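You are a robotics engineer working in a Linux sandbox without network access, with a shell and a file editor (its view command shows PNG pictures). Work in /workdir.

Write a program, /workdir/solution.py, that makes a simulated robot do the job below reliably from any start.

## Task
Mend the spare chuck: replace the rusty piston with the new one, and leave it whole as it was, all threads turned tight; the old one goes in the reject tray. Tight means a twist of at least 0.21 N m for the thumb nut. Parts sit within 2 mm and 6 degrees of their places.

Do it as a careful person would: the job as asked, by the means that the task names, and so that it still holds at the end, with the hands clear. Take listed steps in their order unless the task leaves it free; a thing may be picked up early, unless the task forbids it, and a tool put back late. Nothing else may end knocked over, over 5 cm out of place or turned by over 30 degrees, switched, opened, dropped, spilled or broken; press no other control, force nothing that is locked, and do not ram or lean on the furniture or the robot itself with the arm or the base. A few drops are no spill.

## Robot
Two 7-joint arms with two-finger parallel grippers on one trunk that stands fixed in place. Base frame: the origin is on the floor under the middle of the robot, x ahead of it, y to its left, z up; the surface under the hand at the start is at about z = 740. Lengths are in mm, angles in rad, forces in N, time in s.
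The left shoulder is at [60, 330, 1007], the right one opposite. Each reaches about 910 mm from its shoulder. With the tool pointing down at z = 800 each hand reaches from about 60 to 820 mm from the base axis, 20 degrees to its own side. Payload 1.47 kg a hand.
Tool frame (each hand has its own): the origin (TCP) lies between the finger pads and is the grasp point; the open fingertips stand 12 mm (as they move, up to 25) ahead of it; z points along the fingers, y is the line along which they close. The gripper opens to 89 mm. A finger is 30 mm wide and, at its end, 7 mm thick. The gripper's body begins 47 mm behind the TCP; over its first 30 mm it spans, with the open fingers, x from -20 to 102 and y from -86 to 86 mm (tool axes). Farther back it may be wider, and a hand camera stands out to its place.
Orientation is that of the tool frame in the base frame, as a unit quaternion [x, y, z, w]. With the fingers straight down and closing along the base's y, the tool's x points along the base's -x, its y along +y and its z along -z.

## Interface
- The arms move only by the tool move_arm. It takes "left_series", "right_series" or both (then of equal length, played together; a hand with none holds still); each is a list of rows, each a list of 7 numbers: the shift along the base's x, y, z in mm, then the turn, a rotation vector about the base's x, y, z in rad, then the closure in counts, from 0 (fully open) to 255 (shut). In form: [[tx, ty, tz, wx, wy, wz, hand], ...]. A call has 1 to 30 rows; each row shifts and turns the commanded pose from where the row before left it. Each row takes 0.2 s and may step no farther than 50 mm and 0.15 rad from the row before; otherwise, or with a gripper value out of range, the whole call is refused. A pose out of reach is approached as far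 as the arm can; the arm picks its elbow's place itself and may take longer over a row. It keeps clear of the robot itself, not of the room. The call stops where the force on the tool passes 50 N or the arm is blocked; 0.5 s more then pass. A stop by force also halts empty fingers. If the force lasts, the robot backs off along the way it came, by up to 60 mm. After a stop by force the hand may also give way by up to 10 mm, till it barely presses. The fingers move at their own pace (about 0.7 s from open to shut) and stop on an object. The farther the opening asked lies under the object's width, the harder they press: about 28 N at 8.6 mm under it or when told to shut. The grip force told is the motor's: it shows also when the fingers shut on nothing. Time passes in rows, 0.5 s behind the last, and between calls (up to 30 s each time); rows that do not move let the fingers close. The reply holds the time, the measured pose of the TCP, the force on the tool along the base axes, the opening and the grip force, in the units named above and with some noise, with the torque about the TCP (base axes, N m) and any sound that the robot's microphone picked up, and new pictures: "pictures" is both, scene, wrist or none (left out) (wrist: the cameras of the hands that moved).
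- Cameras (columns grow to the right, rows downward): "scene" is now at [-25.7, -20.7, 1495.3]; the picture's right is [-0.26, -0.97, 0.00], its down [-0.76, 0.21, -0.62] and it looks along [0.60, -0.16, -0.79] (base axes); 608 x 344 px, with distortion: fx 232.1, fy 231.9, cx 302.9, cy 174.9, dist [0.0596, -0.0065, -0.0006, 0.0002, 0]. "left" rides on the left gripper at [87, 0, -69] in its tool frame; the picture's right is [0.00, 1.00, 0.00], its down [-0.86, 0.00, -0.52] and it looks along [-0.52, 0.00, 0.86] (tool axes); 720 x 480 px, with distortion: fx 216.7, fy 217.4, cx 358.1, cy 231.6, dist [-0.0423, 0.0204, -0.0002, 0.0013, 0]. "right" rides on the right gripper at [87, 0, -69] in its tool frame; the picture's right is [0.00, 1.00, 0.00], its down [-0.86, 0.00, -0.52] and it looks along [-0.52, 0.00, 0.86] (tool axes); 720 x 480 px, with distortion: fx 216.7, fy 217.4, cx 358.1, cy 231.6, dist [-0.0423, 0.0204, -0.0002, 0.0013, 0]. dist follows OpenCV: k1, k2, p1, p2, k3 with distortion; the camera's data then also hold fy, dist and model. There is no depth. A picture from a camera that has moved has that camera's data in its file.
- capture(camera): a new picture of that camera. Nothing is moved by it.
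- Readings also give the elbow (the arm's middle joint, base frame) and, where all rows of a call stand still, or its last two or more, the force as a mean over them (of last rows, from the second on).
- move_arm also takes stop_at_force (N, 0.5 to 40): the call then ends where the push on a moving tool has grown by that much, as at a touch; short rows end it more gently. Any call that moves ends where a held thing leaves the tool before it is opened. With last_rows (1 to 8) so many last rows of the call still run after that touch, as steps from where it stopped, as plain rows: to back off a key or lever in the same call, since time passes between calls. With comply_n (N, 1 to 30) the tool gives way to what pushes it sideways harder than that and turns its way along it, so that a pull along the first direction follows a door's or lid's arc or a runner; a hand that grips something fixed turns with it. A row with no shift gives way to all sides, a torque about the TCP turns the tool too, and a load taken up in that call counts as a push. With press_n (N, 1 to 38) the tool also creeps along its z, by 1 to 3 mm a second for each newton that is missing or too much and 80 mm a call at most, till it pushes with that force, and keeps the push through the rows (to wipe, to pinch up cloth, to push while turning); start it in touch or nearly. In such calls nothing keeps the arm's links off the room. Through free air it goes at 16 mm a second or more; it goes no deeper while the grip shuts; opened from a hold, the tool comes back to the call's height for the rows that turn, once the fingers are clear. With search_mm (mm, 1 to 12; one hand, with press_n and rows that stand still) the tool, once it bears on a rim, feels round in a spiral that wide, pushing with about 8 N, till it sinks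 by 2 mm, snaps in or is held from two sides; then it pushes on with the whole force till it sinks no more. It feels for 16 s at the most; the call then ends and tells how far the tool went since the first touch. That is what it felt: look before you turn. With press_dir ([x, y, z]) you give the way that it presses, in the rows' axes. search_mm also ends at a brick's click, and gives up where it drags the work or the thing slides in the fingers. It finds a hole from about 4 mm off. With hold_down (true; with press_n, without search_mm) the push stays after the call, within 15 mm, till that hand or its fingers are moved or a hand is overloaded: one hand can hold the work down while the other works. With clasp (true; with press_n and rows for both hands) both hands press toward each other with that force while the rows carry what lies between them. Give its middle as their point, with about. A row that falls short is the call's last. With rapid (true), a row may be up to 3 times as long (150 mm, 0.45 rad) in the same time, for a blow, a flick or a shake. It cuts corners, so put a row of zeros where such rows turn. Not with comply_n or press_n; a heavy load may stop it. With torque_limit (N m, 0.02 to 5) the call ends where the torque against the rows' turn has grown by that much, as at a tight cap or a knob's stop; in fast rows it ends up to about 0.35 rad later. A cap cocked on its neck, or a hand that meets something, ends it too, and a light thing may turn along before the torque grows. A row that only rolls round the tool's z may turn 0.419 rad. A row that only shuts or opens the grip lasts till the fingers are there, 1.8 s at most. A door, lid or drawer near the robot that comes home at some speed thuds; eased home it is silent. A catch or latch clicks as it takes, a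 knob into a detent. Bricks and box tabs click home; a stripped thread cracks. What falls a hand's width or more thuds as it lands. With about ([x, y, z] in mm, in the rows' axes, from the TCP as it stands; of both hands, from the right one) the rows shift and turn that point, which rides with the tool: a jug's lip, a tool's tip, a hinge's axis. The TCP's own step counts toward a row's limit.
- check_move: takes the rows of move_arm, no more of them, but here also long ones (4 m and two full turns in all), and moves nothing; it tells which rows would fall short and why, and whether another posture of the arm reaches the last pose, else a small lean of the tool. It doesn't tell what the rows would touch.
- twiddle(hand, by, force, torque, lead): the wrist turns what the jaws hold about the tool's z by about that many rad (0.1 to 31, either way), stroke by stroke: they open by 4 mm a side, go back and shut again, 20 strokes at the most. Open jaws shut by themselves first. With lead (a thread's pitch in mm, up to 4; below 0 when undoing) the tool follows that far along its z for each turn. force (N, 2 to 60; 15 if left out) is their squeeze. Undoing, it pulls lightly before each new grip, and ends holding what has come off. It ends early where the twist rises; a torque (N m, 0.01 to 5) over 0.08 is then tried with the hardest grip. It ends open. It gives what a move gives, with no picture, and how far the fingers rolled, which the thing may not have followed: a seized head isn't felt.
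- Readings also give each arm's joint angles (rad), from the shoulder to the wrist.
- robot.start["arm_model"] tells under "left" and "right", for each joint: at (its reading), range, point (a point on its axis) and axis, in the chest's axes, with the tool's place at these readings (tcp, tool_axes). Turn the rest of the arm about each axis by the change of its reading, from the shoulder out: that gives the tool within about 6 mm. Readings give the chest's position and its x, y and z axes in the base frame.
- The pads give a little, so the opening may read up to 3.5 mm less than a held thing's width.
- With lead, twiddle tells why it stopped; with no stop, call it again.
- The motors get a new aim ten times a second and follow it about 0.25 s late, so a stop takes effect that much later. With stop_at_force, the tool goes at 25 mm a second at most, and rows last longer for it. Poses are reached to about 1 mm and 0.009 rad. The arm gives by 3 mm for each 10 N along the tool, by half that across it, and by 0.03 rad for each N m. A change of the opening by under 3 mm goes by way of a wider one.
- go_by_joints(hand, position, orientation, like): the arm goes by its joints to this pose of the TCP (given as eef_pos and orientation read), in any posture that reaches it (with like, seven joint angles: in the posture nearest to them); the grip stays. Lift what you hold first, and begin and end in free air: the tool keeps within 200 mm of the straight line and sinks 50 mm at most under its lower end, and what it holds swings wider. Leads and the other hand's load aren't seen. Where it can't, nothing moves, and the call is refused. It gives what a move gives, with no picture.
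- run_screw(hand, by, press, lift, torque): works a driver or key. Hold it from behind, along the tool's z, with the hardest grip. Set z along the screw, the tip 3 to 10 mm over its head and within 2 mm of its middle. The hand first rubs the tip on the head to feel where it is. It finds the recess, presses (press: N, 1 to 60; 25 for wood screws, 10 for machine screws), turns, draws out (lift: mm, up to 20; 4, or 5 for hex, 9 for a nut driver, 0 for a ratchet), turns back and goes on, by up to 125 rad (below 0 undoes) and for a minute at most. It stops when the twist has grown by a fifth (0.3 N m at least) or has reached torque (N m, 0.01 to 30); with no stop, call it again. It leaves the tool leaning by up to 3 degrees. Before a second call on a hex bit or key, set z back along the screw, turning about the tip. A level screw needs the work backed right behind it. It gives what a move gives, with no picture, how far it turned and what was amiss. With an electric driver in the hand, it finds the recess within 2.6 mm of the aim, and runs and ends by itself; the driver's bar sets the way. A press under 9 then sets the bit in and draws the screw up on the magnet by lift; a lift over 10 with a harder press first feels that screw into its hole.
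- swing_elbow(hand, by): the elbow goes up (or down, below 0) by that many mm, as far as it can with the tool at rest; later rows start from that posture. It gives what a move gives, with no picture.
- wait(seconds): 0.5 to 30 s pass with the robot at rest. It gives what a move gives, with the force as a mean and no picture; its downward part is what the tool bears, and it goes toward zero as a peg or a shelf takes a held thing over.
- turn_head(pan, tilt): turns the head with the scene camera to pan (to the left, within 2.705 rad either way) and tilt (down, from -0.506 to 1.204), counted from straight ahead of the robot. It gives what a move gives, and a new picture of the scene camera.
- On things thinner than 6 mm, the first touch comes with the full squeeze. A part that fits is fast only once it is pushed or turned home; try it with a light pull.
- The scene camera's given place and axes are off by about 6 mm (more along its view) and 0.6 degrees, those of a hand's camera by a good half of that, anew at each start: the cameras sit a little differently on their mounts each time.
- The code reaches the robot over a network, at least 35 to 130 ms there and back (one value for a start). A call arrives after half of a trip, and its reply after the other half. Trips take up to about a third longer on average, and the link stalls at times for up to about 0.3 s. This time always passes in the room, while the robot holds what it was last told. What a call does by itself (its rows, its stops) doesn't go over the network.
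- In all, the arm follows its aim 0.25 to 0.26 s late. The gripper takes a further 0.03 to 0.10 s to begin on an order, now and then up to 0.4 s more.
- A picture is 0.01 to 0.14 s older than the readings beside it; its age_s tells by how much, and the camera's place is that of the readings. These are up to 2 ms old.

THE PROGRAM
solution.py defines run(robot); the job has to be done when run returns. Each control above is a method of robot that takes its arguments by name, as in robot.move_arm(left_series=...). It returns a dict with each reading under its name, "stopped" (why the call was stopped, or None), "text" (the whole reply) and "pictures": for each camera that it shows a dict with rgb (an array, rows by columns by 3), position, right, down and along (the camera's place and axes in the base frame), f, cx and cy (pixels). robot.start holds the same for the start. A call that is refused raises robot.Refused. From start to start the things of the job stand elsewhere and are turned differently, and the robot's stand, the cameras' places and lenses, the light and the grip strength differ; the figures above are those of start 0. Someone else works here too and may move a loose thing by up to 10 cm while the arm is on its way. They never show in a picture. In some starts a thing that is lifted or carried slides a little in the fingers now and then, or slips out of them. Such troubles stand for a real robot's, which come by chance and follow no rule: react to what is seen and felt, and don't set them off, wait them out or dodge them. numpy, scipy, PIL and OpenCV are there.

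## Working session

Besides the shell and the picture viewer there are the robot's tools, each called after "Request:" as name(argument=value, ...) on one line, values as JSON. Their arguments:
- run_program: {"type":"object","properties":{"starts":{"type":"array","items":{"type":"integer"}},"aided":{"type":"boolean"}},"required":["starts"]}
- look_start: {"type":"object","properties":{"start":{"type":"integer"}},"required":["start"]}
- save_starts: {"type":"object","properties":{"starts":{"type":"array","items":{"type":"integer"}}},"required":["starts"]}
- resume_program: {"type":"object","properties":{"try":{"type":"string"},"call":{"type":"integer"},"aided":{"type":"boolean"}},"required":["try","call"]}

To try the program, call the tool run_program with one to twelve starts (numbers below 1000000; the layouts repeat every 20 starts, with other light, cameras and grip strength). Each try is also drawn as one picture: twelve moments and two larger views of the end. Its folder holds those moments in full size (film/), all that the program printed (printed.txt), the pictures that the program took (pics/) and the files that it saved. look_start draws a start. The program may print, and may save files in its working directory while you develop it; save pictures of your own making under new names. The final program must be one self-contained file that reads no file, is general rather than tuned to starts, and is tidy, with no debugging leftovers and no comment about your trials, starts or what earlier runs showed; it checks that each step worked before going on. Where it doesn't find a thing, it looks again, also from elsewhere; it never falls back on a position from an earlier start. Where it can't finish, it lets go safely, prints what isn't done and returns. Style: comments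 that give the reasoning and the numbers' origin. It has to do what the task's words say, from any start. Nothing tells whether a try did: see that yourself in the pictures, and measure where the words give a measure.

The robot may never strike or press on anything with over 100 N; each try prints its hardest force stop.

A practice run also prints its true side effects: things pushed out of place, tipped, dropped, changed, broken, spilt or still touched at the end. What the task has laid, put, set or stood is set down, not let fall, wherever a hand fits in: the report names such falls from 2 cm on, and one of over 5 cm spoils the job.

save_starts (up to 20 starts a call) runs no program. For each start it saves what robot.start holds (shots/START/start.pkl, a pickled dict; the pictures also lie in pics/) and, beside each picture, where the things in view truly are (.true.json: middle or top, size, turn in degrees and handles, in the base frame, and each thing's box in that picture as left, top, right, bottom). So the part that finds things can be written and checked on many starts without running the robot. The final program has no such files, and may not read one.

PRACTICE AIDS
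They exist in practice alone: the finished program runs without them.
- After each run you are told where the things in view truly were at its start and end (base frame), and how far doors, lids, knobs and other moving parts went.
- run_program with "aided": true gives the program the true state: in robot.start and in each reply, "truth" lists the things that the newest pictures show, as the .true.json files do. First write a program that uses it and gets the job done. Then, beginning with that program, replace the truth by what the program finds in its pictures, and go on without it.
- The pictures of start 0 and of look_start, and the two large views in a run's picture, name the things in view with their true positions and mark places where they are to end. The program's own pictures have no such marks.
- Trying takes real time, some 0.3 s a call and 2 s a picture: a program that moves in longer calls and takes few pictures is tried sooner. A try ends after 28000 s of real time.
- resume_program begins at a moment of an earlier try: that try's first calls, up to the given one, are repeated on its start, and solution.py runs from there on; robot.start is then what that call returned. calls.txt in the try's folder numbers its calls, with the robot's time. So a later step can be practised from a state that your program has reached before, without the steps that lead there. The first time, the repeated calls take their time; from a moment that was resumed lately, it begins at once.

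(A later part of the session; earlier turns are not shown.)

Request:
run_program(starts=[112,113,114,115,116,117,118,119,120,121,122,123])

```text
start 112: the program ran to its end; ended at 695 s after 386 calls; force stops 0; side effects: none; picture: runs/023_start112/film.png
truly, at the start (base frame, mm): new piston middle [564.0, 199.0, 764.0], turned 165.0 degrees; chuck cover middle [610.0, 0.0, 791.0], turned -90.0 degrees; thumb nut middle [610.0, 60.0, 799.0], turned -90.0 degrees; thumb nut middle [610.0, -60.0, 799.0], turned -90.0 degrees; rusty piston middle [610.0, 0.0, 784.0], turned -90.0 degrees; reject tray top [585.0, -250.0, 744.0], turned -90.0 degrees; reject tray middle [585.0, -250.0, 752.0], turned -90.0 degrees
truly, at the end (base frame, mm): new piston middle [610.0, 0.0, 784.0], turned 146.0 degrees; chuck cover middle [611.0, 0.0, 791.0], turned -90.0 degrees; thumb nut middle [610.0, 60.0, 799.0], turned -118.0 degrees; thumb nut middle [610.0, -60.0, 799.0], turned 37.0 degrees; rusty piston middle [584.0, -249.0, 767.0], turned -110.0 degrees; reject tray top [585.0, -250.0, 744.0], turned -90.0 degrees; reject tray middle [585.0, -250.0, 752.0], turned -90.0 degrees; leaflet middle [899.0, 45.0, 873.0], turned -77.0 degrees
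A thumb nut is turned tight with 0.40 N m.
A thumb nut is turned tight with 0.47 N m.
The chuck is mended and the rusty piston is in the reject tray.

start 113: the program ran to its end; ended at 864 s after 514 calls; force stops 0; side effects: none; picture: runs/023_start113/film.png
truly, at the start (base frame, mm): new piston middle [691.0, 215.0, 764.0], turned 92.0 degrees; chuck cover middle [660.0, 50.0, 791.0], turned -90.0 degrees; thumb nut middle [660.0, 110.0, 799.0], turned -90.0 degrees; thumb nut middle [660.0, -10.0, 799.0], turned -90.0 degrees; rusty piston middle [660.0, 50.0, 784.0], turned -90.0 degrees; reject tray top [635.0, -200.0, 744.0], turned -90.0 degrees; reject tray middle [635.0, -200.0, 752.0], turned -90.0 degrees
truly, at the end (base frame, mm): new piston middle [660.0, 49.0, 784.0], turned 83.0 degrees; chuck cover middle [661.0, 49.0, 791.0], turned -90.0 degrees; thumb nut middle [660.0, 110.0, 799.0], turned -85.0 degrees; thumb nut middle [660.0, -10.0, 799.0], turned -103.0 degrees; rusty piston middle [619.0, -166.0, 767.0], turned 100.0 degrees; reject tray top [635.0, -200.0, 744.0], turned -90.0 degrees; reject tray middle [635.0, -200.0, 752.0], turned -90.0 degrees; leaflet middle [904.0, 53.0, 873.0], turned -82.0 degrees
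A thumb nut is turned tight with 0.36 N m.
Setback: the thumb nut slipped out of the fingers.
Setback: the thumb nut needs another grip.
Setback: the thumb nut could not be set down quite upright.
Setback: the thumb nut needs another grip.
Setback: the thumb nut could not be set down quite upright.
A thumb nut is turned tight with 0.36 N m.
The chuck is mended and the rusty piston is in the reject tray.

start 114: the program ran to its end; ended at 709 s after 380 calls; force stops 0; side effects: none; picture: runs/023_start114/film.png
truly, at the start (base frame, mm): new piston middle [420.0, 109.0, 764.0], turned -159.0 degrees; chuck cover middle [560.0, -50.0, 791.0], turned -90.0 degrees; thumb nut middle [560.0, 10.0, 799.0], turned -90.0 degrees; thumb nut middle [560.0, -110.0, 799.0], turned -90.0 degrees; rusty piston middle [560.0, -50.0, 784.0], turned -90.0 degrees; reject tray top [535.0, -300.0, 744.0], turned -90.0 degrees; reject tray middle [535.0, -300.0, 752.0], turned -90.0 degrees
truly, at the end (base frame, mm): new piston middle [560.0, -50.0, 784.0], turned -180.0 degrees; chuck cover middle [560.0, -51.0, 791.0], turned -90.0 degrees; thumb nut middle [560.0, 10.0, 799.0], turned -142.0 degrees; thumb nut middle [560.0, -110.0, 799.0], turned 57.0 degrees; rusty piston middle [533.0, -300.0, 767.0], turned -110.0 degrees; reject tray top [535.0, -300.0, 744.0], turned -90.0 degrees; reject tray middle [535.0, -300.0, 752.0], turned -90.0 degrees; leaflet middle [840.0, -179.0, 873.0], turned -75.0 degrees
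A thumb nut is turned tight with 0.38 N m.
A thumb nut is turned tight with 0.44 N m.
The chuck is mended and the rusty piston is in the reject tray.

start 115: the program ran to its end; ended at 724 s after 394 calls; force stops 0; side effects: none; picture: runs/023_start115/film.png
truly, at the start (base frame, mm): new piston middle [431.0, -6.0, 764.0], turned -152.0 degrees; chuck cover middle [560.0, 0.0, 791.0], turned -90.0 degrees; thumb nut middle [560.0, 60.0, 799.0], turned -90.0 degrees; thumb nut middle [560.0, -60.0, 799.0], turned -90.0 degrees; rusty piston middle [560.0, 0.0, 784.0], turned -90.0 degrees; reject tray top [535.0, -250.0, 744.0], turned -90.0 degrees; reject tray middle [535.0, -250.0, 752.0], turned -90.0 degrees; leaflet middle [816.0, 76.0, 873.0], turned -104.0 degrees
truly, at the end (base frame, mm): new piston middle [560.0, 0.0, 784.0], turned -151.0 degrees; chuck cover middle [561.0, 0.0, 791.0], turned -90.0 degrees; thumb nut middle [560.0, 60.0, 799.0], turned -138.0 degrees; thumb nut middle [560.0, -60.0, 799.0], turned 51.0 degrees; rusty piston middle [537.0, -250.0, 767.0], turned -120.0 degrees; reject tray top [535.0, -250.0, 744.0], turned -90.0 degrees; reject tray middle [535.0, -250.0, 752.0], turned -90.0 degrees; leaflet middle [816.0, 76.0, 873.0], turned -104.0 degrees
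A thumb nut is turned tight with 0.35 N m.
A thumb nut is turned tight with 0.40 N m.
The chuck is mended and the rusty piston is in the reject tray.

start 116: the program ran to its end; ended at 663 s after 368 calls; force stops 0; side effects: none; picture: runs/023_start116/film.png
truly, at the start (base frame, mm): new piston middle [440.0, 111.0, 764.0], turned -152.0 degrees; chuck cover middle [560.0, 50.0, 791.0], turned -90.0 degrees; thumb nut middle [560.0, 110.0, 799.0], turned -90.0 degrees; thumb nut middle [560.0, -10.0, 799.0], turned -90.0 degrees; rusty piston middle [560.0, 50.0, 784.0], turned -90.0 degrees; reject tray top [535.0, -200.0, 744.0], turned -90.0 degrees; reject tray middle [535.0, -200.0, 752.0], turned -90.0 degrees; leaflet middle [835.0, -72.0, 873.0], turned -109.0 degrees
truly, at the end (base frame, mm): new piston middle [560.0, 49.0, 784.0], turned -152.0 degrees; chuck cover middle [561.0, 50.0, 791.0], turned -90.0 degrees; thumb nut middle [560.0, 110.0, 799.0], turned -123.0 degrees; thumb nut middle [560.0, -10.0, 799.0], turned 164.0 degrees; rusty piston middle [517.0, -200.0, 767.0], turned -110.0 degrees; reject tray top [535.0, -200.0, 744.0], turned -90.0 degrees; reject tray middle [535.0, -200.0, 752.0], turned -90.0 degrees; leaflet middle [835.0, -72.0, 873.0], turned -109.0 degrees
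A thumb nut is turned tight with 0.33 N m.
A thumb nut is turned tight with 0.34 N m.
The chuck is mended and the rusty piston is in the reject tray.

start 117: the program ran to its end; ended at 701 s after 380 calls; force stops 0; side effects: none; picture: runs/023_start117/film.png
truly, at the start (base frame, mm): new piston middle [453.0, 26.0, 764.0], turned -6.0 degrees; chuck cover middle [610.0, 0.0, 791.0], turned -90.0 degrees; thumb nut middle [610.0, 60.0, 799.0], turned -90.0 degrees; thumb nut middle [610.0, -60.0, 799.0], turned -90.0 degrees; rusty piston middle [610.0, 0.0, 784.0], turned -90.0 degrees; reject tray top [585.0, -250.0, 744.0], turned -90.0 degrees; reject tray middle [585.0, -250.0, 752.0], turned -90.0 degrees
truly, at the end (base frame, mm): new piston middle [610.0, -1.0, 784.0], turned -6.0 degrees; chuck cover middle [610.0, -1.0, 791.0], turned -90.0 degrees; thumb nut middle [610.0, 60.0, 799.0], turned 150.0 degrees; thumb nut middle [610.0, -60.0, 799.0], turned -116.0 degrees; rusty piston middle [571.0, -216.0, 767.0], turned 159.0 degrees; reject tray top [585.0, -250.0, 744.0], turned -90.0 degrees; reject tray middle [585.0, -250.0, 752.0], turned -90.0 degrees
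A thumb nut is turned tight with 0.37 N m.
A thumb nut is turned tight with 0.35 N m.
The chuck is mended and the rusty piston is in the reject tray.

start 118: the program ran to its end; ended at 682 s after 376 calls; force stops 0; side effects: none; picture: runs/023_start118/film.png
truly, at the start (base frame, mm): new piston middle [454.0, 194.0, 764.0], turned 89.0 degrees; chuck cover middle [610.0, 0.0, 791.0], turned -90.0 degrees; thumb nut middle [610.0, 60.0, 799.0], turned -90.0 degrees; thumb nut middle [610.0, -60.0, 799.0], turned -90.0 degrees; rusty piston middle [610.0, 0.0, 784.0], turned -90.0 degrees; reject tray top [585.0, -250.0, 744.0], turned -90.0 degrees; reject tray middle [585.0, -250.0, 752.0], turned -90.0 degrees; leaflet middle [806.0, 64.0, 873.0], turned -87.0 degrees
truly, at the end (base frame, mm): new piston middle [610.0, 0.0, 784.0], turned 72.0 degrees; chuck cover middle [609.0, 0.0, 791.0], turned -90.0 degrees; thumb nut middle [610.0, 60.0, 799.0], turned 150.0 degrees; thumb nut middle [610.0, -60.0, 799.0], turned -114.0 degrees; rusty piston middle [567.0, -215.0, 767.0], turned 160.0 degrees; reject tray top [585.0, -250.0, 744.0], turned -90.0 degrees; reject tray middle [585.0, -250.0, 752.0], turned -90.0 degrees; leaflet middle [806.0, 64.0, 873.0], turned -87.0 degrees
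A thumb nut is turned tight with 0.34 N m.
A thumb nut is turned tight with 0.35 N m.
The chuck is mended and the rusty piston is in the reject tray.

start 119: the program ran to its end; ended at 701 s after 389 calls; force stops 0; side effects: none; picture: runs/023_start119/film.png
truly, at the start (base frame, mm): new piston middle [468.0, 101.0, 764.0], turned 20.0 degrees; chuck cover middle [610.0, 50.0, 791.0], turned -90.0 degrees; thumb nut middle [610.0, 110.0, 799.0], turned -90.0 degrees; thumb nut middle [610.0, -10.0, 799.0], turned -90.0 degrees; rusty piston middle [610.0, 50.0, 784.0], turned -90.0 degrees; reject tray top [585.0, -200.0, 744.0], turned -90.0 degrees; reject tray middle [585.0, -200.0, 752.0], turned -90.0 degrees
truly, at the end (base frame, mm): new piston middle [610.0, 49.0, 784.0], turned 20.0 degrees; chuck cover middle [610.0, 49.0, 791.0], turned -90.0 degrees; thumb nut middle [610.0, 110.0, 799.0], turned 154.0 degrees; thumb nut middle [610.0, -10.0, 799.0], turned 157.0 degrees; rusty piston middle [586.0, -166.0, 767.0], turned -90.0 degrees; reject tray top [585.0, -200.0, 744.0], turned -90.0 degrees; reject tray middle [585.0, -200.0, 752.0], turned -90.0 degrees; leaflet middle [899.0, 109.0, 873.0], turned -88.0 degrees
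A thumb nut is turned tight with 0.36 N m.
A thumb nut is turned tight with 0.42 N m.
The chuck is mended and the rusty piston is in the reject tray.

start 120: the program ran to its end; ended at 689 s after 398 calls; force stops 0; side effects: none; picture: runs/023_start120/film.png
truly, at the start (base frame, mm): new piston middle [527.0, -99.0, 764.0], turned -76.0 degrees; chuck cover middle [610.0, 0.0, 791.0], turned -90.0 degrees; thumb nut middle [610.0, 60.0, 799.0], turned -90.0 degrees; thumb nut middle [610.0, -60.0, 799.0], turned -90.0 degrees; rusty piston middle [610.0, 0.0, 784.0], turned -90.0 degrees; reject tray top [585.0, -250.0, 744.0], turned -90.0 degrees; reject tray middle [585.0, -250.0, 752.0], turned -90.0 degrees; leaflet middle [834.0, 51.0, 873.0], turned -77.0 degrees
truly, at the end (base frame, mm): new piston middle [610.0, 0.0, 784.0], turned -76.0 degrees; chuck cover middle [610.0, 0.0, 791.0], turned -90.0 degrees; thumb nut middle [610.0, 60.0, 799.0], turned -120.0 degrees; thumb nut middle [610.0, -60.0, 799.0], turned 40.0 degrees; rusty piston middle [585.0, -250.0, 767.0], turned -109.0 degrees; reject tray top [585.0, -250.0, 744.0], turned -90.0 degrees; reject tray middle [585.0, -250.0, 752.0], turned -90.0 degrees; leaflet middle [834.0, 51.0, 873.0], turned -77.0 degrees
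A thumb nut is turned tight with 0.48 N m.
A thumb nut is turned tight with 0.43 N m.
The chuck is mended and the rusty piston is in the reject tray.

start 121: the program ran to its end; ended at 746 s after 410 calls; force stops 0; side effects: none; picture: runs/023_start121/film.png
truly, at the start (base frame, mm): new piston middle [695.0, 161.0, 764.0], turned 148.0 degrees; chuck cover middle [560.0, 50.0, 791.0], turned -90.0 degrees; thumb nut middle [560.0, 110.0, 799.0], turned -90.0 degrees; thumb nut middle [560.0, -10.0, 799.0], turned -90.0 degrees; rusty piston middle [560.0, 50.0, 784.0], turned -90.0 degrees; reject tray top [535.0, -200.0, 744.0], turned -90.0 degrees; reject tray middle [535.0, -200.0, 752.0], turned -90.0 degrees
truly, at the end (base frame, mm): new piston middle [560.0, 50.0, 784.0], turned 136.0 degrees; chuck cover middle [560.0, 50.0, 791.0], turned -90.0 degrees; thumb nut middle [560.0, 110.0, 799.0], turned 146.0 degrees; thumb nut middle [560.0, -10.0, 799.0], turned 155.0 degrees; rusty piston middle [520.0, -201.0, 767.0], turned -110.0 degrees; reject tray top [535.0, -200.0, 744.0], turned -90.0 degrees; reject tray middle [535.0, -200.0, 752.0], turned -90.0 degrees; leaflet middle [863.0, 99.0, 873.0], turned -96.0 degrees
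Setback: the cover slipped out of the fingers.
A thumb nut is turned tight with 0.38 N m.
A thumb nut is turned tight with 0.42 N m.
The chuck is mended and the rusty piston is in the reject tray.

start 122: the program ran to its end; ended at 700 s after 386 calls; force stops 0; side effects: none; picture: runs/023_start122/film.png
truly, at the start (base frame, mm): new piston middle [359.0, 139.0, 764.0], turned 89.0 degrees; chuck cover middle [560.0, 100.0, 791.0], turned -90.0 degrees; thumb nut middle [560.0, 160.0, 799.0], turned -90.0 degrees; thumb nut middle [560.0, 40.0, 799.0], turned -90.0 degrees; rusty piston middle [560.0, 100.0, 784.0], turned -90.0 degrees; reject tray top [535.0, -150.0, 744.0], turned -90.0 degrees; reject tray middle [535.0, -150.0, 752.0], turned -90.0 degrees
truly, at the end (base frame, mm): new piston middle [560.0, 100.0, 784.0], turned 98.0 degrees; chuck cover middle [561.0, 99.0, 791.0], turned -90.0 degrees; thumb nut middle [560.0, 160.0, 799.0], turned 151.0 degrees; thumb nut middle [560.0, 40.0, 799.0], turned 155.0 degrees; rusty piston middle [536.0, -151.0, 767.0], turned -110.0 degrees; reject tray top [535.0, -150.0, 744.0], turned -90.0 degrees; reject tray middle [535.0, -150.0, 752.0], turned -90.0 degrees; leaflet middle [817.0, 122.0, 873.0], turned -93.0 degrees
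A thumb nut is turned tight with 0.38 N m.
A thumb nut is turned tight with 0.38 N m.
The chuck is mended and the rusty piston is in the reject tray.

start 123: the program ran to its end; ended at 721 s after 416 calls; force stops 0; side effects: none; picture: runs/023_start123/film.png
truly, at the start (base frame, mm): new piston middle [491.0, 117.0, 764.0], turned -114.0 degrees; chuck cover middle [610.0, 100.0, 791.0], turned -90.0 degrees; thumb nut middle [610.0, 160.0, 799.0], turned -90.0 degrees; thumb nut middle [610.0, 40.0, 799.0], turned -90.0 degrees; rusty piston middle [610.0, 100.0, 784.0], turned -90.0 degrees; reject tray top [585.0, -150.0, 744.0], turned -90.0 degrees; reject tray middle [585.0, -150.0, 752.0], turned -90.0 degrees
truly, at the end (base frame, mm): new piston middle [610.0, 100.0, 784.0], turned -114.0 degrees; chuck cover middle [610.0, 100.0, 791.0], turned -90.0 degrees; thumb nut middle [610.0, 160.0, 799.0], turned 165.0 degrees; thumb nut middle [610.0, 40.0, 799.0], turned 155.0 degrees; rusty piston middle [570.0, -151.0, 767.0], turned -110.0 degrees; reject tray top [585.0, -150.0, 744.0], turned -90.0 degrees; reject tray middle [585.0, -150.0, 752.0], turned -90.0 degrees; leaflet middle [794.0, 55.0, 873.0], turned -79.0 degrees
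Setback: the spring pack slipped out of the fingers.
A thumb nut is turned tight with 0.43 N m.
A thumb nut is turned tight with 0.37 N m.
The chuck is mended and the rusty piston is in the reject tray.
```

View /workdir/runs/023_start123/film.png

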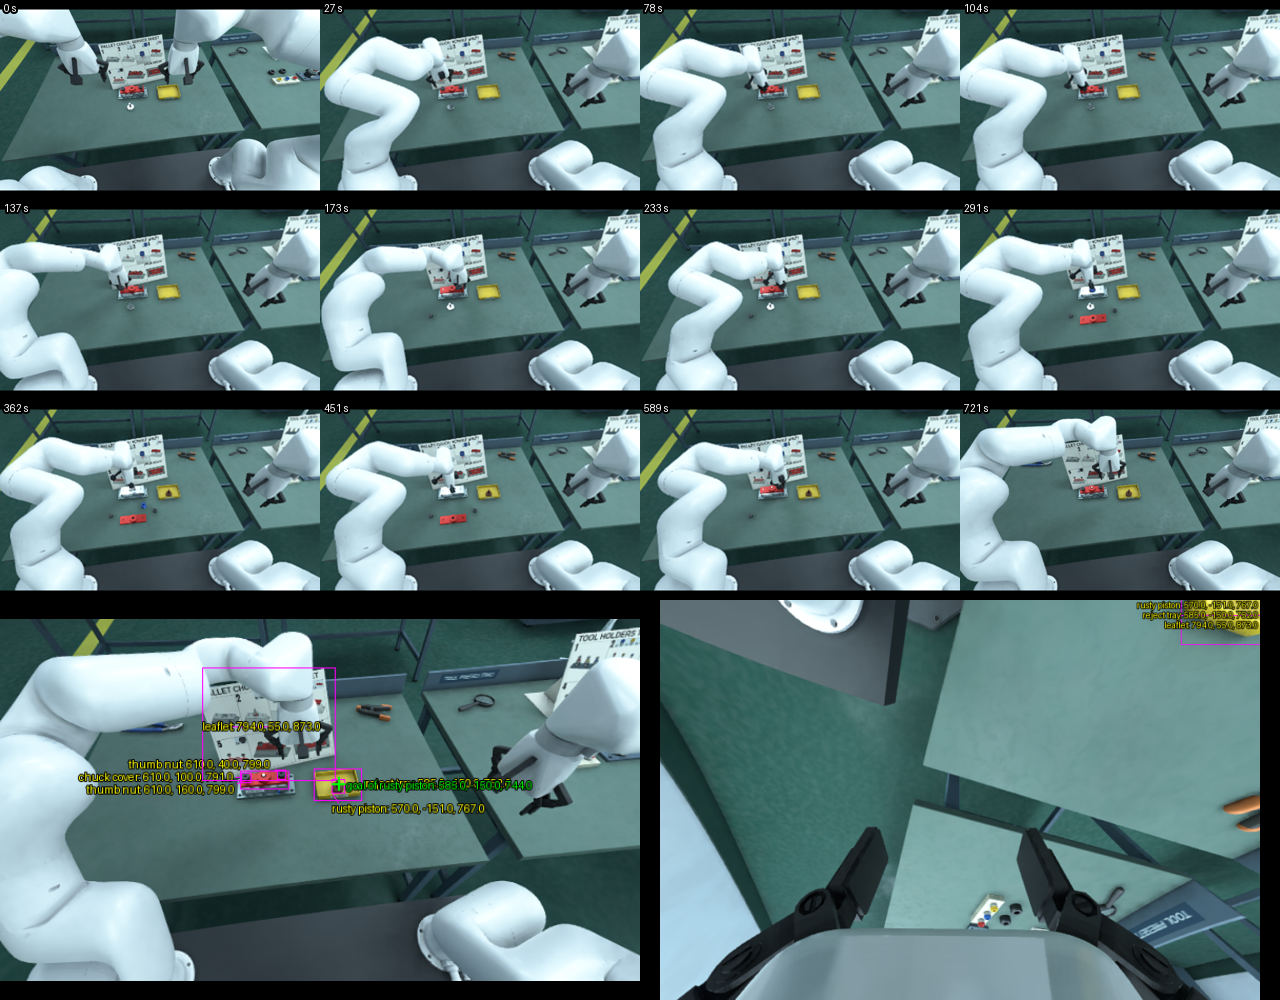

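View /workdir/runs/023_start113/film.png

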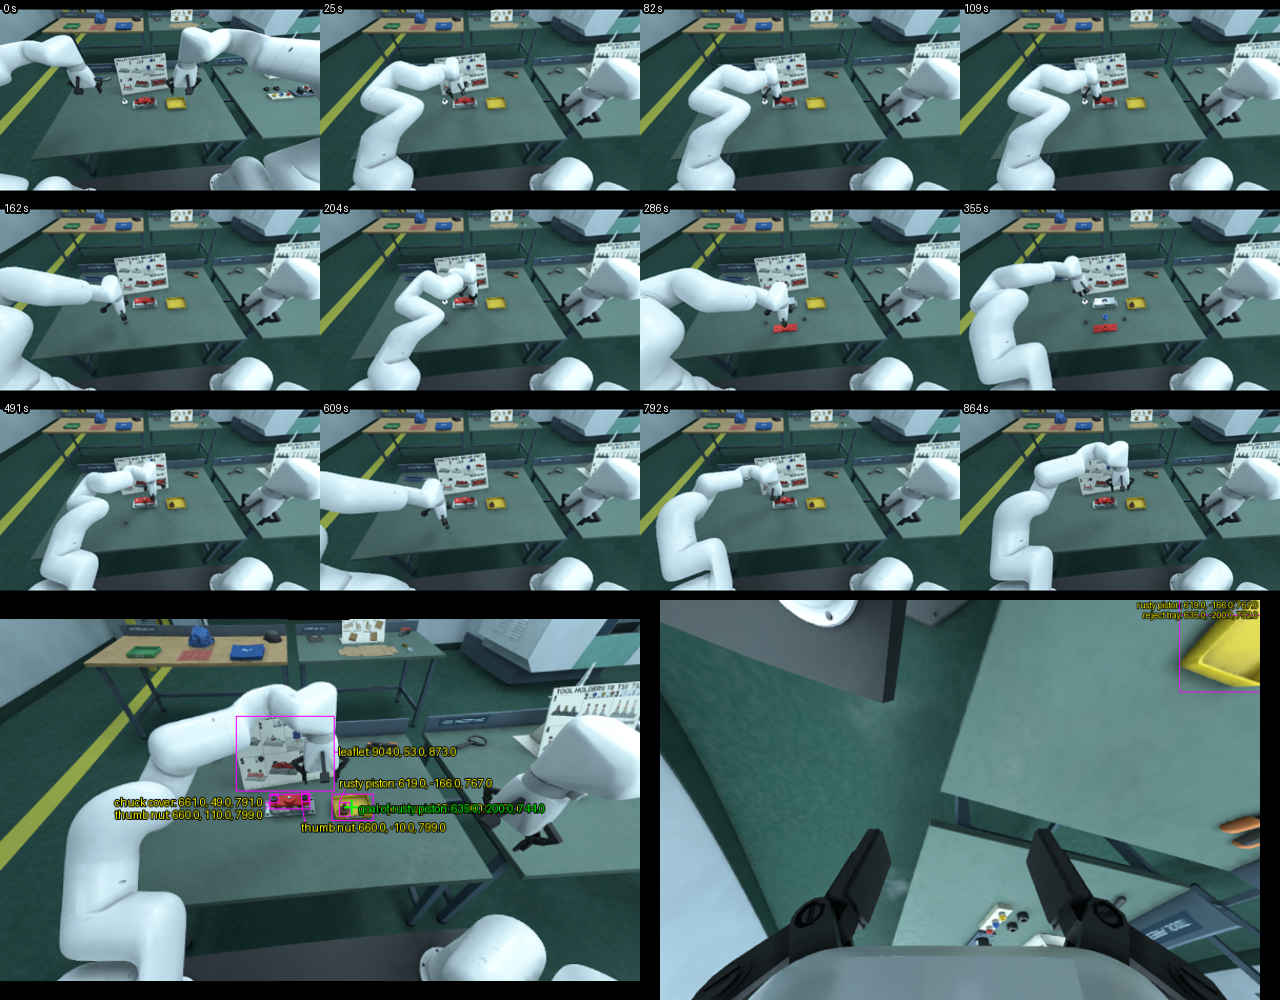

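Request:
run_program(starts=[124,125,126,127,128,129,130,131])

```text
start 124: the program ran to its end; ended at 708 s after 396 calls; force stops 0; side effects: none; picture: runs/024_start124/film.png
truly, at the start (base frame, mm): new piston middle [441.0, 52.0, 764.0], turned -160.0 degrees; chuck cover middle [560.0, 100.0, 791.0], turned -90.0 degrees; thumb nut middle [560.0, 160.0, 799.0], turned -90.0 degrees; thumb nut middle [560.0, 40.0, 799.0], turned -90.0 degrees; rusty piston middle [560.0, 100.0, 784.0], turned -90.0 degrees; reject tray top [535.0, -150.0, 744.0], turned -90.0 degrees; reject tray middle [535.0, -150.0, 752.0], turned -90.0 degrees
truly, at the end (base frame, mm): new piston middle [560.0, 99.0, 784.0], turned -145.0 degrees; chuck cover middle [560.0, 99.0, 791.0], turned -90.0 degrees; thumb nut middle [560.0, 160.0, 799.0], turned -108.0 degrees; thumb nut middle [560.0, 40.0, 799.0], turned 165.0 degrees; rusty piston middle [536.0, -152.0, 767.0], turned -110.0 degrees; reject tray top [535.0, -150.0, 744.0], turned -90.0 degrees; reject tray middle [535.0, -150.0, 752.0], turned -90.0 degrees; leaflet middle [750.0, 19.0, 873.0], turned -80.0 degrees
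Setback: the new piston is not where it was expected.
A thumb nut is turned tight with 0.33 N m.
A thumb nut is turned tight with 0.33 N m.
The chuck is mended and the rusty piston is in the reject tray.

start 125: the program ran to its end; ended at 848 s after 475 calls; force stops 0; side effects: none; picture: runs/024_start125/film.png
truly, at the start (base frame, mm): new piston middle [683.0, 153.0, 764.0], turned -108.0 degrees; chuck cover middle [610.0, 0.0, 791.0], turned -90.0 degrees; thumb nut middle [610.0, 60.0, 799.0], turned -90.0 degrees; thumb nut middle [610.0, -60.0, 799.0], turned -90.0 degrees; rusty piston middle [610.0, 0.0, 784.0], turned -90.0 degrees; reject tray top [585.0, -250.0, 744.0], turned -90.0 degrees; reject tray middle [585.0, -250.0, 752.0], turned -90.0 degrees
truly, at the end (base frame, mm): new piston middle [610.0, 0.0, 784.0], turned -128.0 degrees; chuck cover middle [610.0, 0.0, 791.0], turned -90.0 degrees; thumb nut middle [610.0, 60.0, 799.0], turned -103.0 degrees; thumb nut middle [610.0, -60.0, 799.0], turned 173.0 degrees; rusty piston middle [585.0, -251.0, 767.0], turned -109.0 degrees; reject tray top [585.0, -250.0, 744.0], turned -90.0 degrees; reject tray middle [585.0, -250.0, 752.0], turned -90.0 degrees; leaflet middle [877.0, -129.0, 873.0], turned -102.0 degrees
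Setback: the thumb nut slipped out of the fingers.
Setback: the thumb nut needs another grip.
Setback: the thumb nut could not be set down quite upright.
A thumb nut is turned tight with 0.35 N m.
A thumb nut is turned tight with 0.43 N m.
The chuck is mended and the rusty piston is in the reject tray.

start 126: the program ran to its end; ended at 673 s after 377 calls; force stops 0; side effects: none; picture: runs/024_start126/film.png
truly, at the start (base frame, mm): new piston middle [754.0, 128.0, 764.0], turned -108.0 degrees; chuck cover middle [610.0, 100.0, 791.0], turned -90.0 degrees; thumb nut middle [610.0, 160.0, 799.0], turned -90.0 degrees; thumb nut middle [610.0, 40.0, 799.0], turned -90.0 degrees; rusty piston middle [610.0, 100.0, 784.0], turned -90.0 degrees; reject tray top [585.0, -150.0, 744.0], turned -90.0 degrees; reject tray middle [585.0, -150.0, 752.0], turned -90.0 degrees
truly, at the end (base frame, mm): new piston middle [610.0, 100.0, 784.0], turned -98.0 degrees; chuck cover middle [609.0, 99.0, 791.0], turned -90.0 degrees; thumb nut middle [610.0, 160.0, 799.0], turned 164.0 degrees; thumb nut middle [610.0, 40.0, 799.0], turned 159.0 degrees; rusty piston middle [570.0, -151.0, 767.0], turned -110.0 degrees; reject tray top [585.0, -150.0, 744.0], turned -90.0 degrees; reject tray middle [585.0, -150.0, 752.0], turned -90.0 degrees; leaflet middle [933.0, 43.0, 873.0], turned -96.0 degrees
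A thumb nut is turned tight with 0.35 N m.
A thumb nut is turned tight with 0.36 N m.
The chuck is mended and the rusty piston is in the reject tray.

start 127: the program ran to its end; ended at 723 s after 389 calls; force stops 0; side effects: none; picture: runs/024_start127/film.png
truly, at the start (base frame, mm): new piston middle [541.0, 205.0, 764.0], turned -88.0 degrees; chuck cover middle [610.0, 0.0, 791.0], turned -90.0 degrees; thumb nut middle [610.0, 60.0, 799.0], turned -90.0 degrees; thumb nut middle [610.0, -60.0, 799.0], turned -90.0 degrees; rusty piston middle [610.0, 0.0, 784.0], turned -90.0 degrees; reject tray top [585.0, -250.0, 744.0], turned -90.0 degrees; reject tray middle [585.0, -250.0, 752.0], turned -90.0 degrees; leaflet middle [792.0, -99.0, 873.0], turned -89.0 degrees
truly, at the end (base frame, mm): new piston middle [610.0, 0.0, 784.0], turned -98.0 degrees; chuck cover middle [610.0, 1.0, 791.0], turned -90.0 degrees; thumb nut middle [610.0, 60.0, 799.0], turned -106.0 degrees; thumb nut middle [610.0, -60.0, 799.0], turned 38.0 degrees; rusty piston middle [585.0, -250.0, 767.0], turned -110.0 degrees; reject tray top [585.0, -250.0, 744.0], turned -90.0 degrees; reject tray middle [585.0, -250.0, 752.0], turned -90.0 degrees; leaflet middle [792.0, -99.0, 873.0], turned -89.0 degrees
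A thumb nut is turned tight with 0.35 N m.
A thumb nut is turned tight with 0.38 N m.
The chuck is mended and the rusty piston is in the reject tray.

start 128: the program ran to its end; ended at 698 s after 380 calls; force stops 0; side effects: none; picture: runs/024_start128/film.png
truly, at the start (base frame, mm): new piston middle [675.0, 320.0, 764.0], turned 22.0 degrees; chuck cover middle [610.0, 150.0, 791.0], turned -90.0 degrees; thumb nut middle [610.0, 210.0, 799.0], turned -90.0 degrees; thumb nut middle [610.0, 90.0, 799.0], turned -90.0 degrees; rusty piston middle [610.0, 150.0, 784.0], turned -90.0 degrees; reject tray top [585.0, -100.0, 744.0], turned -90.0 degrees; reject tray middle [585.0, -100.0, 752.0], turned -90.0 degrees
truly, at the end (base frame, mm): new piston middle [610.0, 150.0, 784.0], turned 1.0 degrees; chuck cover middle [610.0, 150.0, 791.0], turned -90.0 degrees; thumb nut middle [610.0, 210.0, 799.0], turned 165.0 degrees; thumb nut middle [610.0, 90.0, 799.0], turned 161.0 degrees; rusty piston middle [585.0, -102.0, 767.0], turned -110.0 degrees; reject tray top [585.0, -100.0, 744.0], turned -90.0 degrees; reject tray middle [585.0, -100.0, 752.0], turned -90.0 degrees; leaflet middle [926.0, 134.0, 873.0], turned -87.0 degrees
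A thumb nut is turned tight with 0.36 N m.
A thumb nut is turned tight with 0.36 N m.
The chuck is mended and the rusty piston is in the reject tray.

start 129: the program ran to its end; ended at 719 s after 412 calls; force stops 0; side effects: none; picture: runs/024_start129/film.png
truly, at the start (base frame, mm): new piston middle [656.0, 363.0, 764.0], turned -113.0 degrees; chuck cover middle [560.0, 150.0, 791.0], turned -90.0 degrees; thumb nut middle [560.0, 210.0, 799.0], turned -90.0 degrees; thumb nut middle [560.0, 90.0, 799.0], turned -90.0 degrees; rusty piston middle [560.0, 150.0, 784.0], turned -90.0 degrees; reject tray top [535.0, -100.0, 744.0], turned -90.0 degrees; reject tray middle [535.0, -100.0, 752.0], turned -90.0 degrees
truly, at the end (base frame, mm): new piston middle [560.0, 150.0, 784.0], turned -133.0 degrees; chuck cover middle [560.0, 150.0, 791.0], turned -90.0 degrees; thumb nut middle [560.0, 210.0, 799.0], turned 169.0 degrees; thumb nut middle [560.0, 90.0, 799.0], turned 176.0 degrees; rusty piston middle [535.0, -100.0, 767.0], turned -110.0 degrees; reject tray top [535.0, -100.0, 744.0], turned -90.0 degrees; reject tray middle [535.0, -100.0, 752.0], turned -90.0 degrees
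Setback: the rusty piston slipped out of the fingers.
A thumb nut is turned tight with 0.35 N m.
A thumb nut is turned tight with 0.40 N m.
The chuck is mended and the rusty piston is in the reject tray.

start 130: the program ran to its end; ended at 721 s after 386 calls; force stops 0; side effects: none; picture: runs/024_start130/film.png
truly, at the start (base frame, mm): new piston middle [470.0, 149.0, 764.0], turned -75.0 degrees; chuck cover middle [560.0, 100.0, 791.0], turned -90.0 degrees; thumb nut middle [560.0, 160.0, 799.0], turned -90.0 degrees; thumb nut middle [560.0, 40.0, 799.0], turned -90.0 degrees; rusty piston middle [560.0, 100.0, 784.0], turned -90.0 degrees; reject tray top [535.0, -150.0, 744.0], turned -90.0 degrees; reject tray middle [535.0, -150.0, 752.0], turned -90.0 degrees
truly, at the end (base frame, mm): new piston middle [560.0, 100.0, 784.0], turned -95.0 degrees; chuck cover middle [561.0, 99.0, 791.0], turned -90.0 degrees; thumb nut middle [560.0, 160.0, 799.0], turned -134.0 degrees; thumb nut middle [560.0, 40.0, 799.0], turned 158.0 degrees; rusty piston middle [536.0, -150.0, 767.0], turned -110.0 degrees; reject tray top [535.0, -150.0, 744.0], turned -90.0 degrees; reject tray middle [535.0, -150.0, 752.0], turned -90.0 degrees; leaflet middle [845.0, -5.0, 873.0], turned -97.0 degrees
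Setback: the fingers did not close on the new piston.
A thumb nut is turned tight with 0.34 N m.
A thumb nut is turned tight with 0.36 N m.
The chuck is mended and the rusty piston is in the reject tray.

start 131: the program ran to its end; ended at 750 s after 414 calls; force stops 0; side effects: none; picture: runs/024_start131/film.png
truly, at the start (base frame, mm): new piston middle [524.0, 317.0, 764.0], turned -102.0 degrees; chuck cover middle [610.0, 50.0, 791.0], turned -90.0 degrees; thumb nut middle [610.0, 110.0, 799.0], turned -90.0 degrees; thumb nut middle [610.0, -10.0, 799.0], turned -90.0 degrees; rusty piston middle [610.0, 50.0, 784.0], turned -90.0 degrees; reject tray top [585.0, -200.0, 744.0], turned -90.0 degrees; reject tray middle [585.0, -200.0, 752.0], turned -90.0 degrees; leaflet middle [767.0, 99.0, 873.0], turned -87.0 degrees
truly, at the end (base frame, mm): new piston middle [610.0, 50.0, 784.0], turned -121.0 degrees; chuck cover middle [610.0, 50.0, 791.0], turned -90.0 degrees; thumb nut middle [610.0, 110.0, 799.0], turned 154.0 degrees; thumb nut middle [610.0, -10.0, 799.0], turned 156.0 degrees; rusty piston middle [585.0, -165.0, 767.0], turned -101.0 degrees; reject tray top [585.0, -200.0, 744.0], turned -90.0 degrees; reject tray middle [585.0, -200.0, 752.0], turned -90.0 degrees; leaflet middle [767.0, 99.0, 873.0], turned -87.0 degrees
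Setback: the fingers did not close on the spring pack.
A thumb nut is turned tight with 0.38 N m.
A thumb nut is turned tight with 0.41 N m.
The chuck is mended and the rusty piston is in the reject tray.
```

```bash
cd /workdir && md5sum solution.py && python3 - <<'E'
import glob,cv2,numpy as np,re
runs=sorted(glob.glob('runs/023_start*')+glob.glob('runs/024_start*'))
tiles=[];tw=[]
for r in runs:
    f=sorted(glob.glob(r+'/pics/*.png'),key=lambda s:int(re.findall(r'(\d+)_\w+\.png',s)[0]))[-1]
    im=cv2.imread(f)[90:330,180:540].copy(); cv2.putText(im,r[-3:],(4,18),0,0.6,(0,255,255),2); tiles.append(im)
    tw+=[float(x) for x in re.findall(r'with (\d\.\d+) N m',open(r+'/printed.txt').read())]
cv2.imwrite('dev/ends_final.png',np.vstack([np.hstack(tiles[i:i+4]) for i in range(0,20,4)]))
print(len(runs),len(tw),min(tw),max(tw))
E
grep -H Setback runs/02[34]_start*/printed.txt
```

```text
d8bfda1e637c62ab8aab0843ae77f2b4  solution.py
20 40 0.33 0.48
runs/023_start113/printed.txt:Setback: the thumb nut slipped out of the fingers.
runs/023_start113/printed.txt:Setback: the thumb nut needs another grip.
runs/023_start113/printed.txt:Setback: the thumb nut could not be set down quite upright.
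runs/023_start113/printed.txt:Setback: the thumb nut needs another grip.
runs/023_start113/printed.txt:Setback: the thumb nut could not be set down quite upright.
runs/023_start121/printed.txt:Setback: the cover slipped out of the fingers.
runs/023_start123/printed.txt:Setback: the spring pack slipped out of the fingers.
runs/024_start124/printed.txt:Setback: the new piston is not where it was expected.
runs/024_start125/printed.txt:Setback: the thumb nut slipped out of the fingers.
runs/024_start125/printed.txt:Setback: the thumb nut needs another grip.
runs/024_start125/printed.txt:Setback: the thumb nut could not be set down quite upright.
runs/024_start129/printed.txt:Setback: the rusty piston slipped out of the fingers.
runs/024_start130/printed.txt:Setback: the fingers did not close on the new piston.
runs/024_start131/printed.txt:Setback: the fingers did not close on the spring pack.
```

View /workdir/dev/ends_final.png

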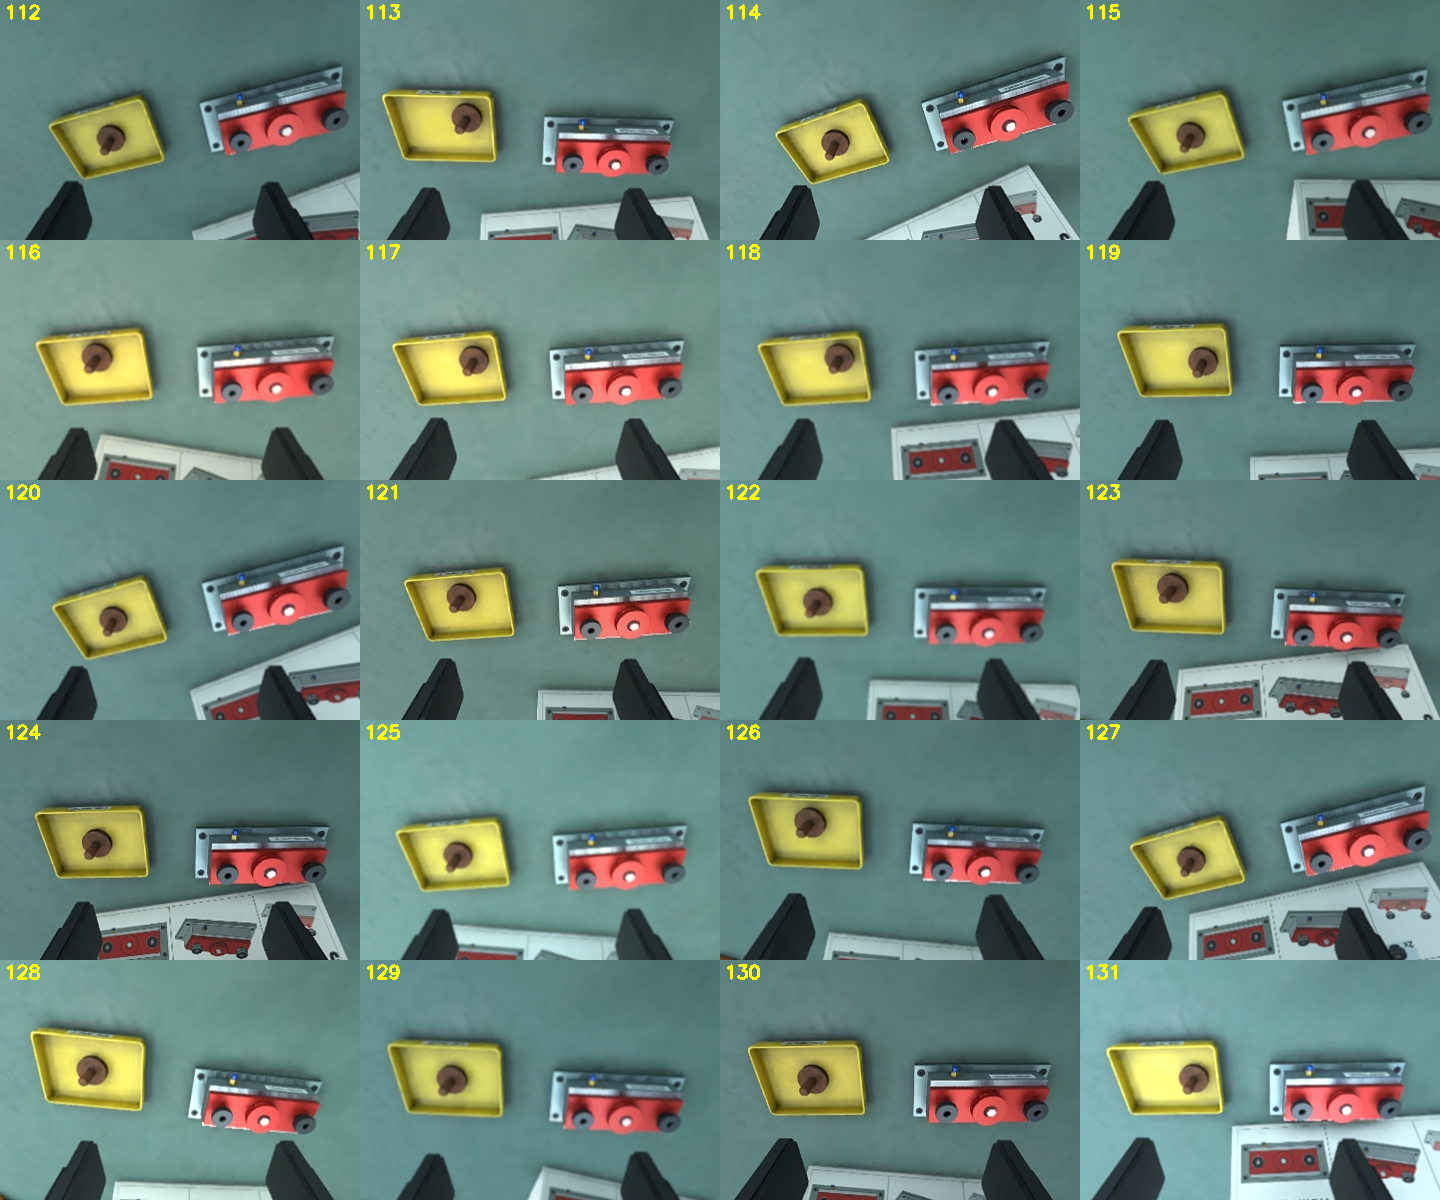

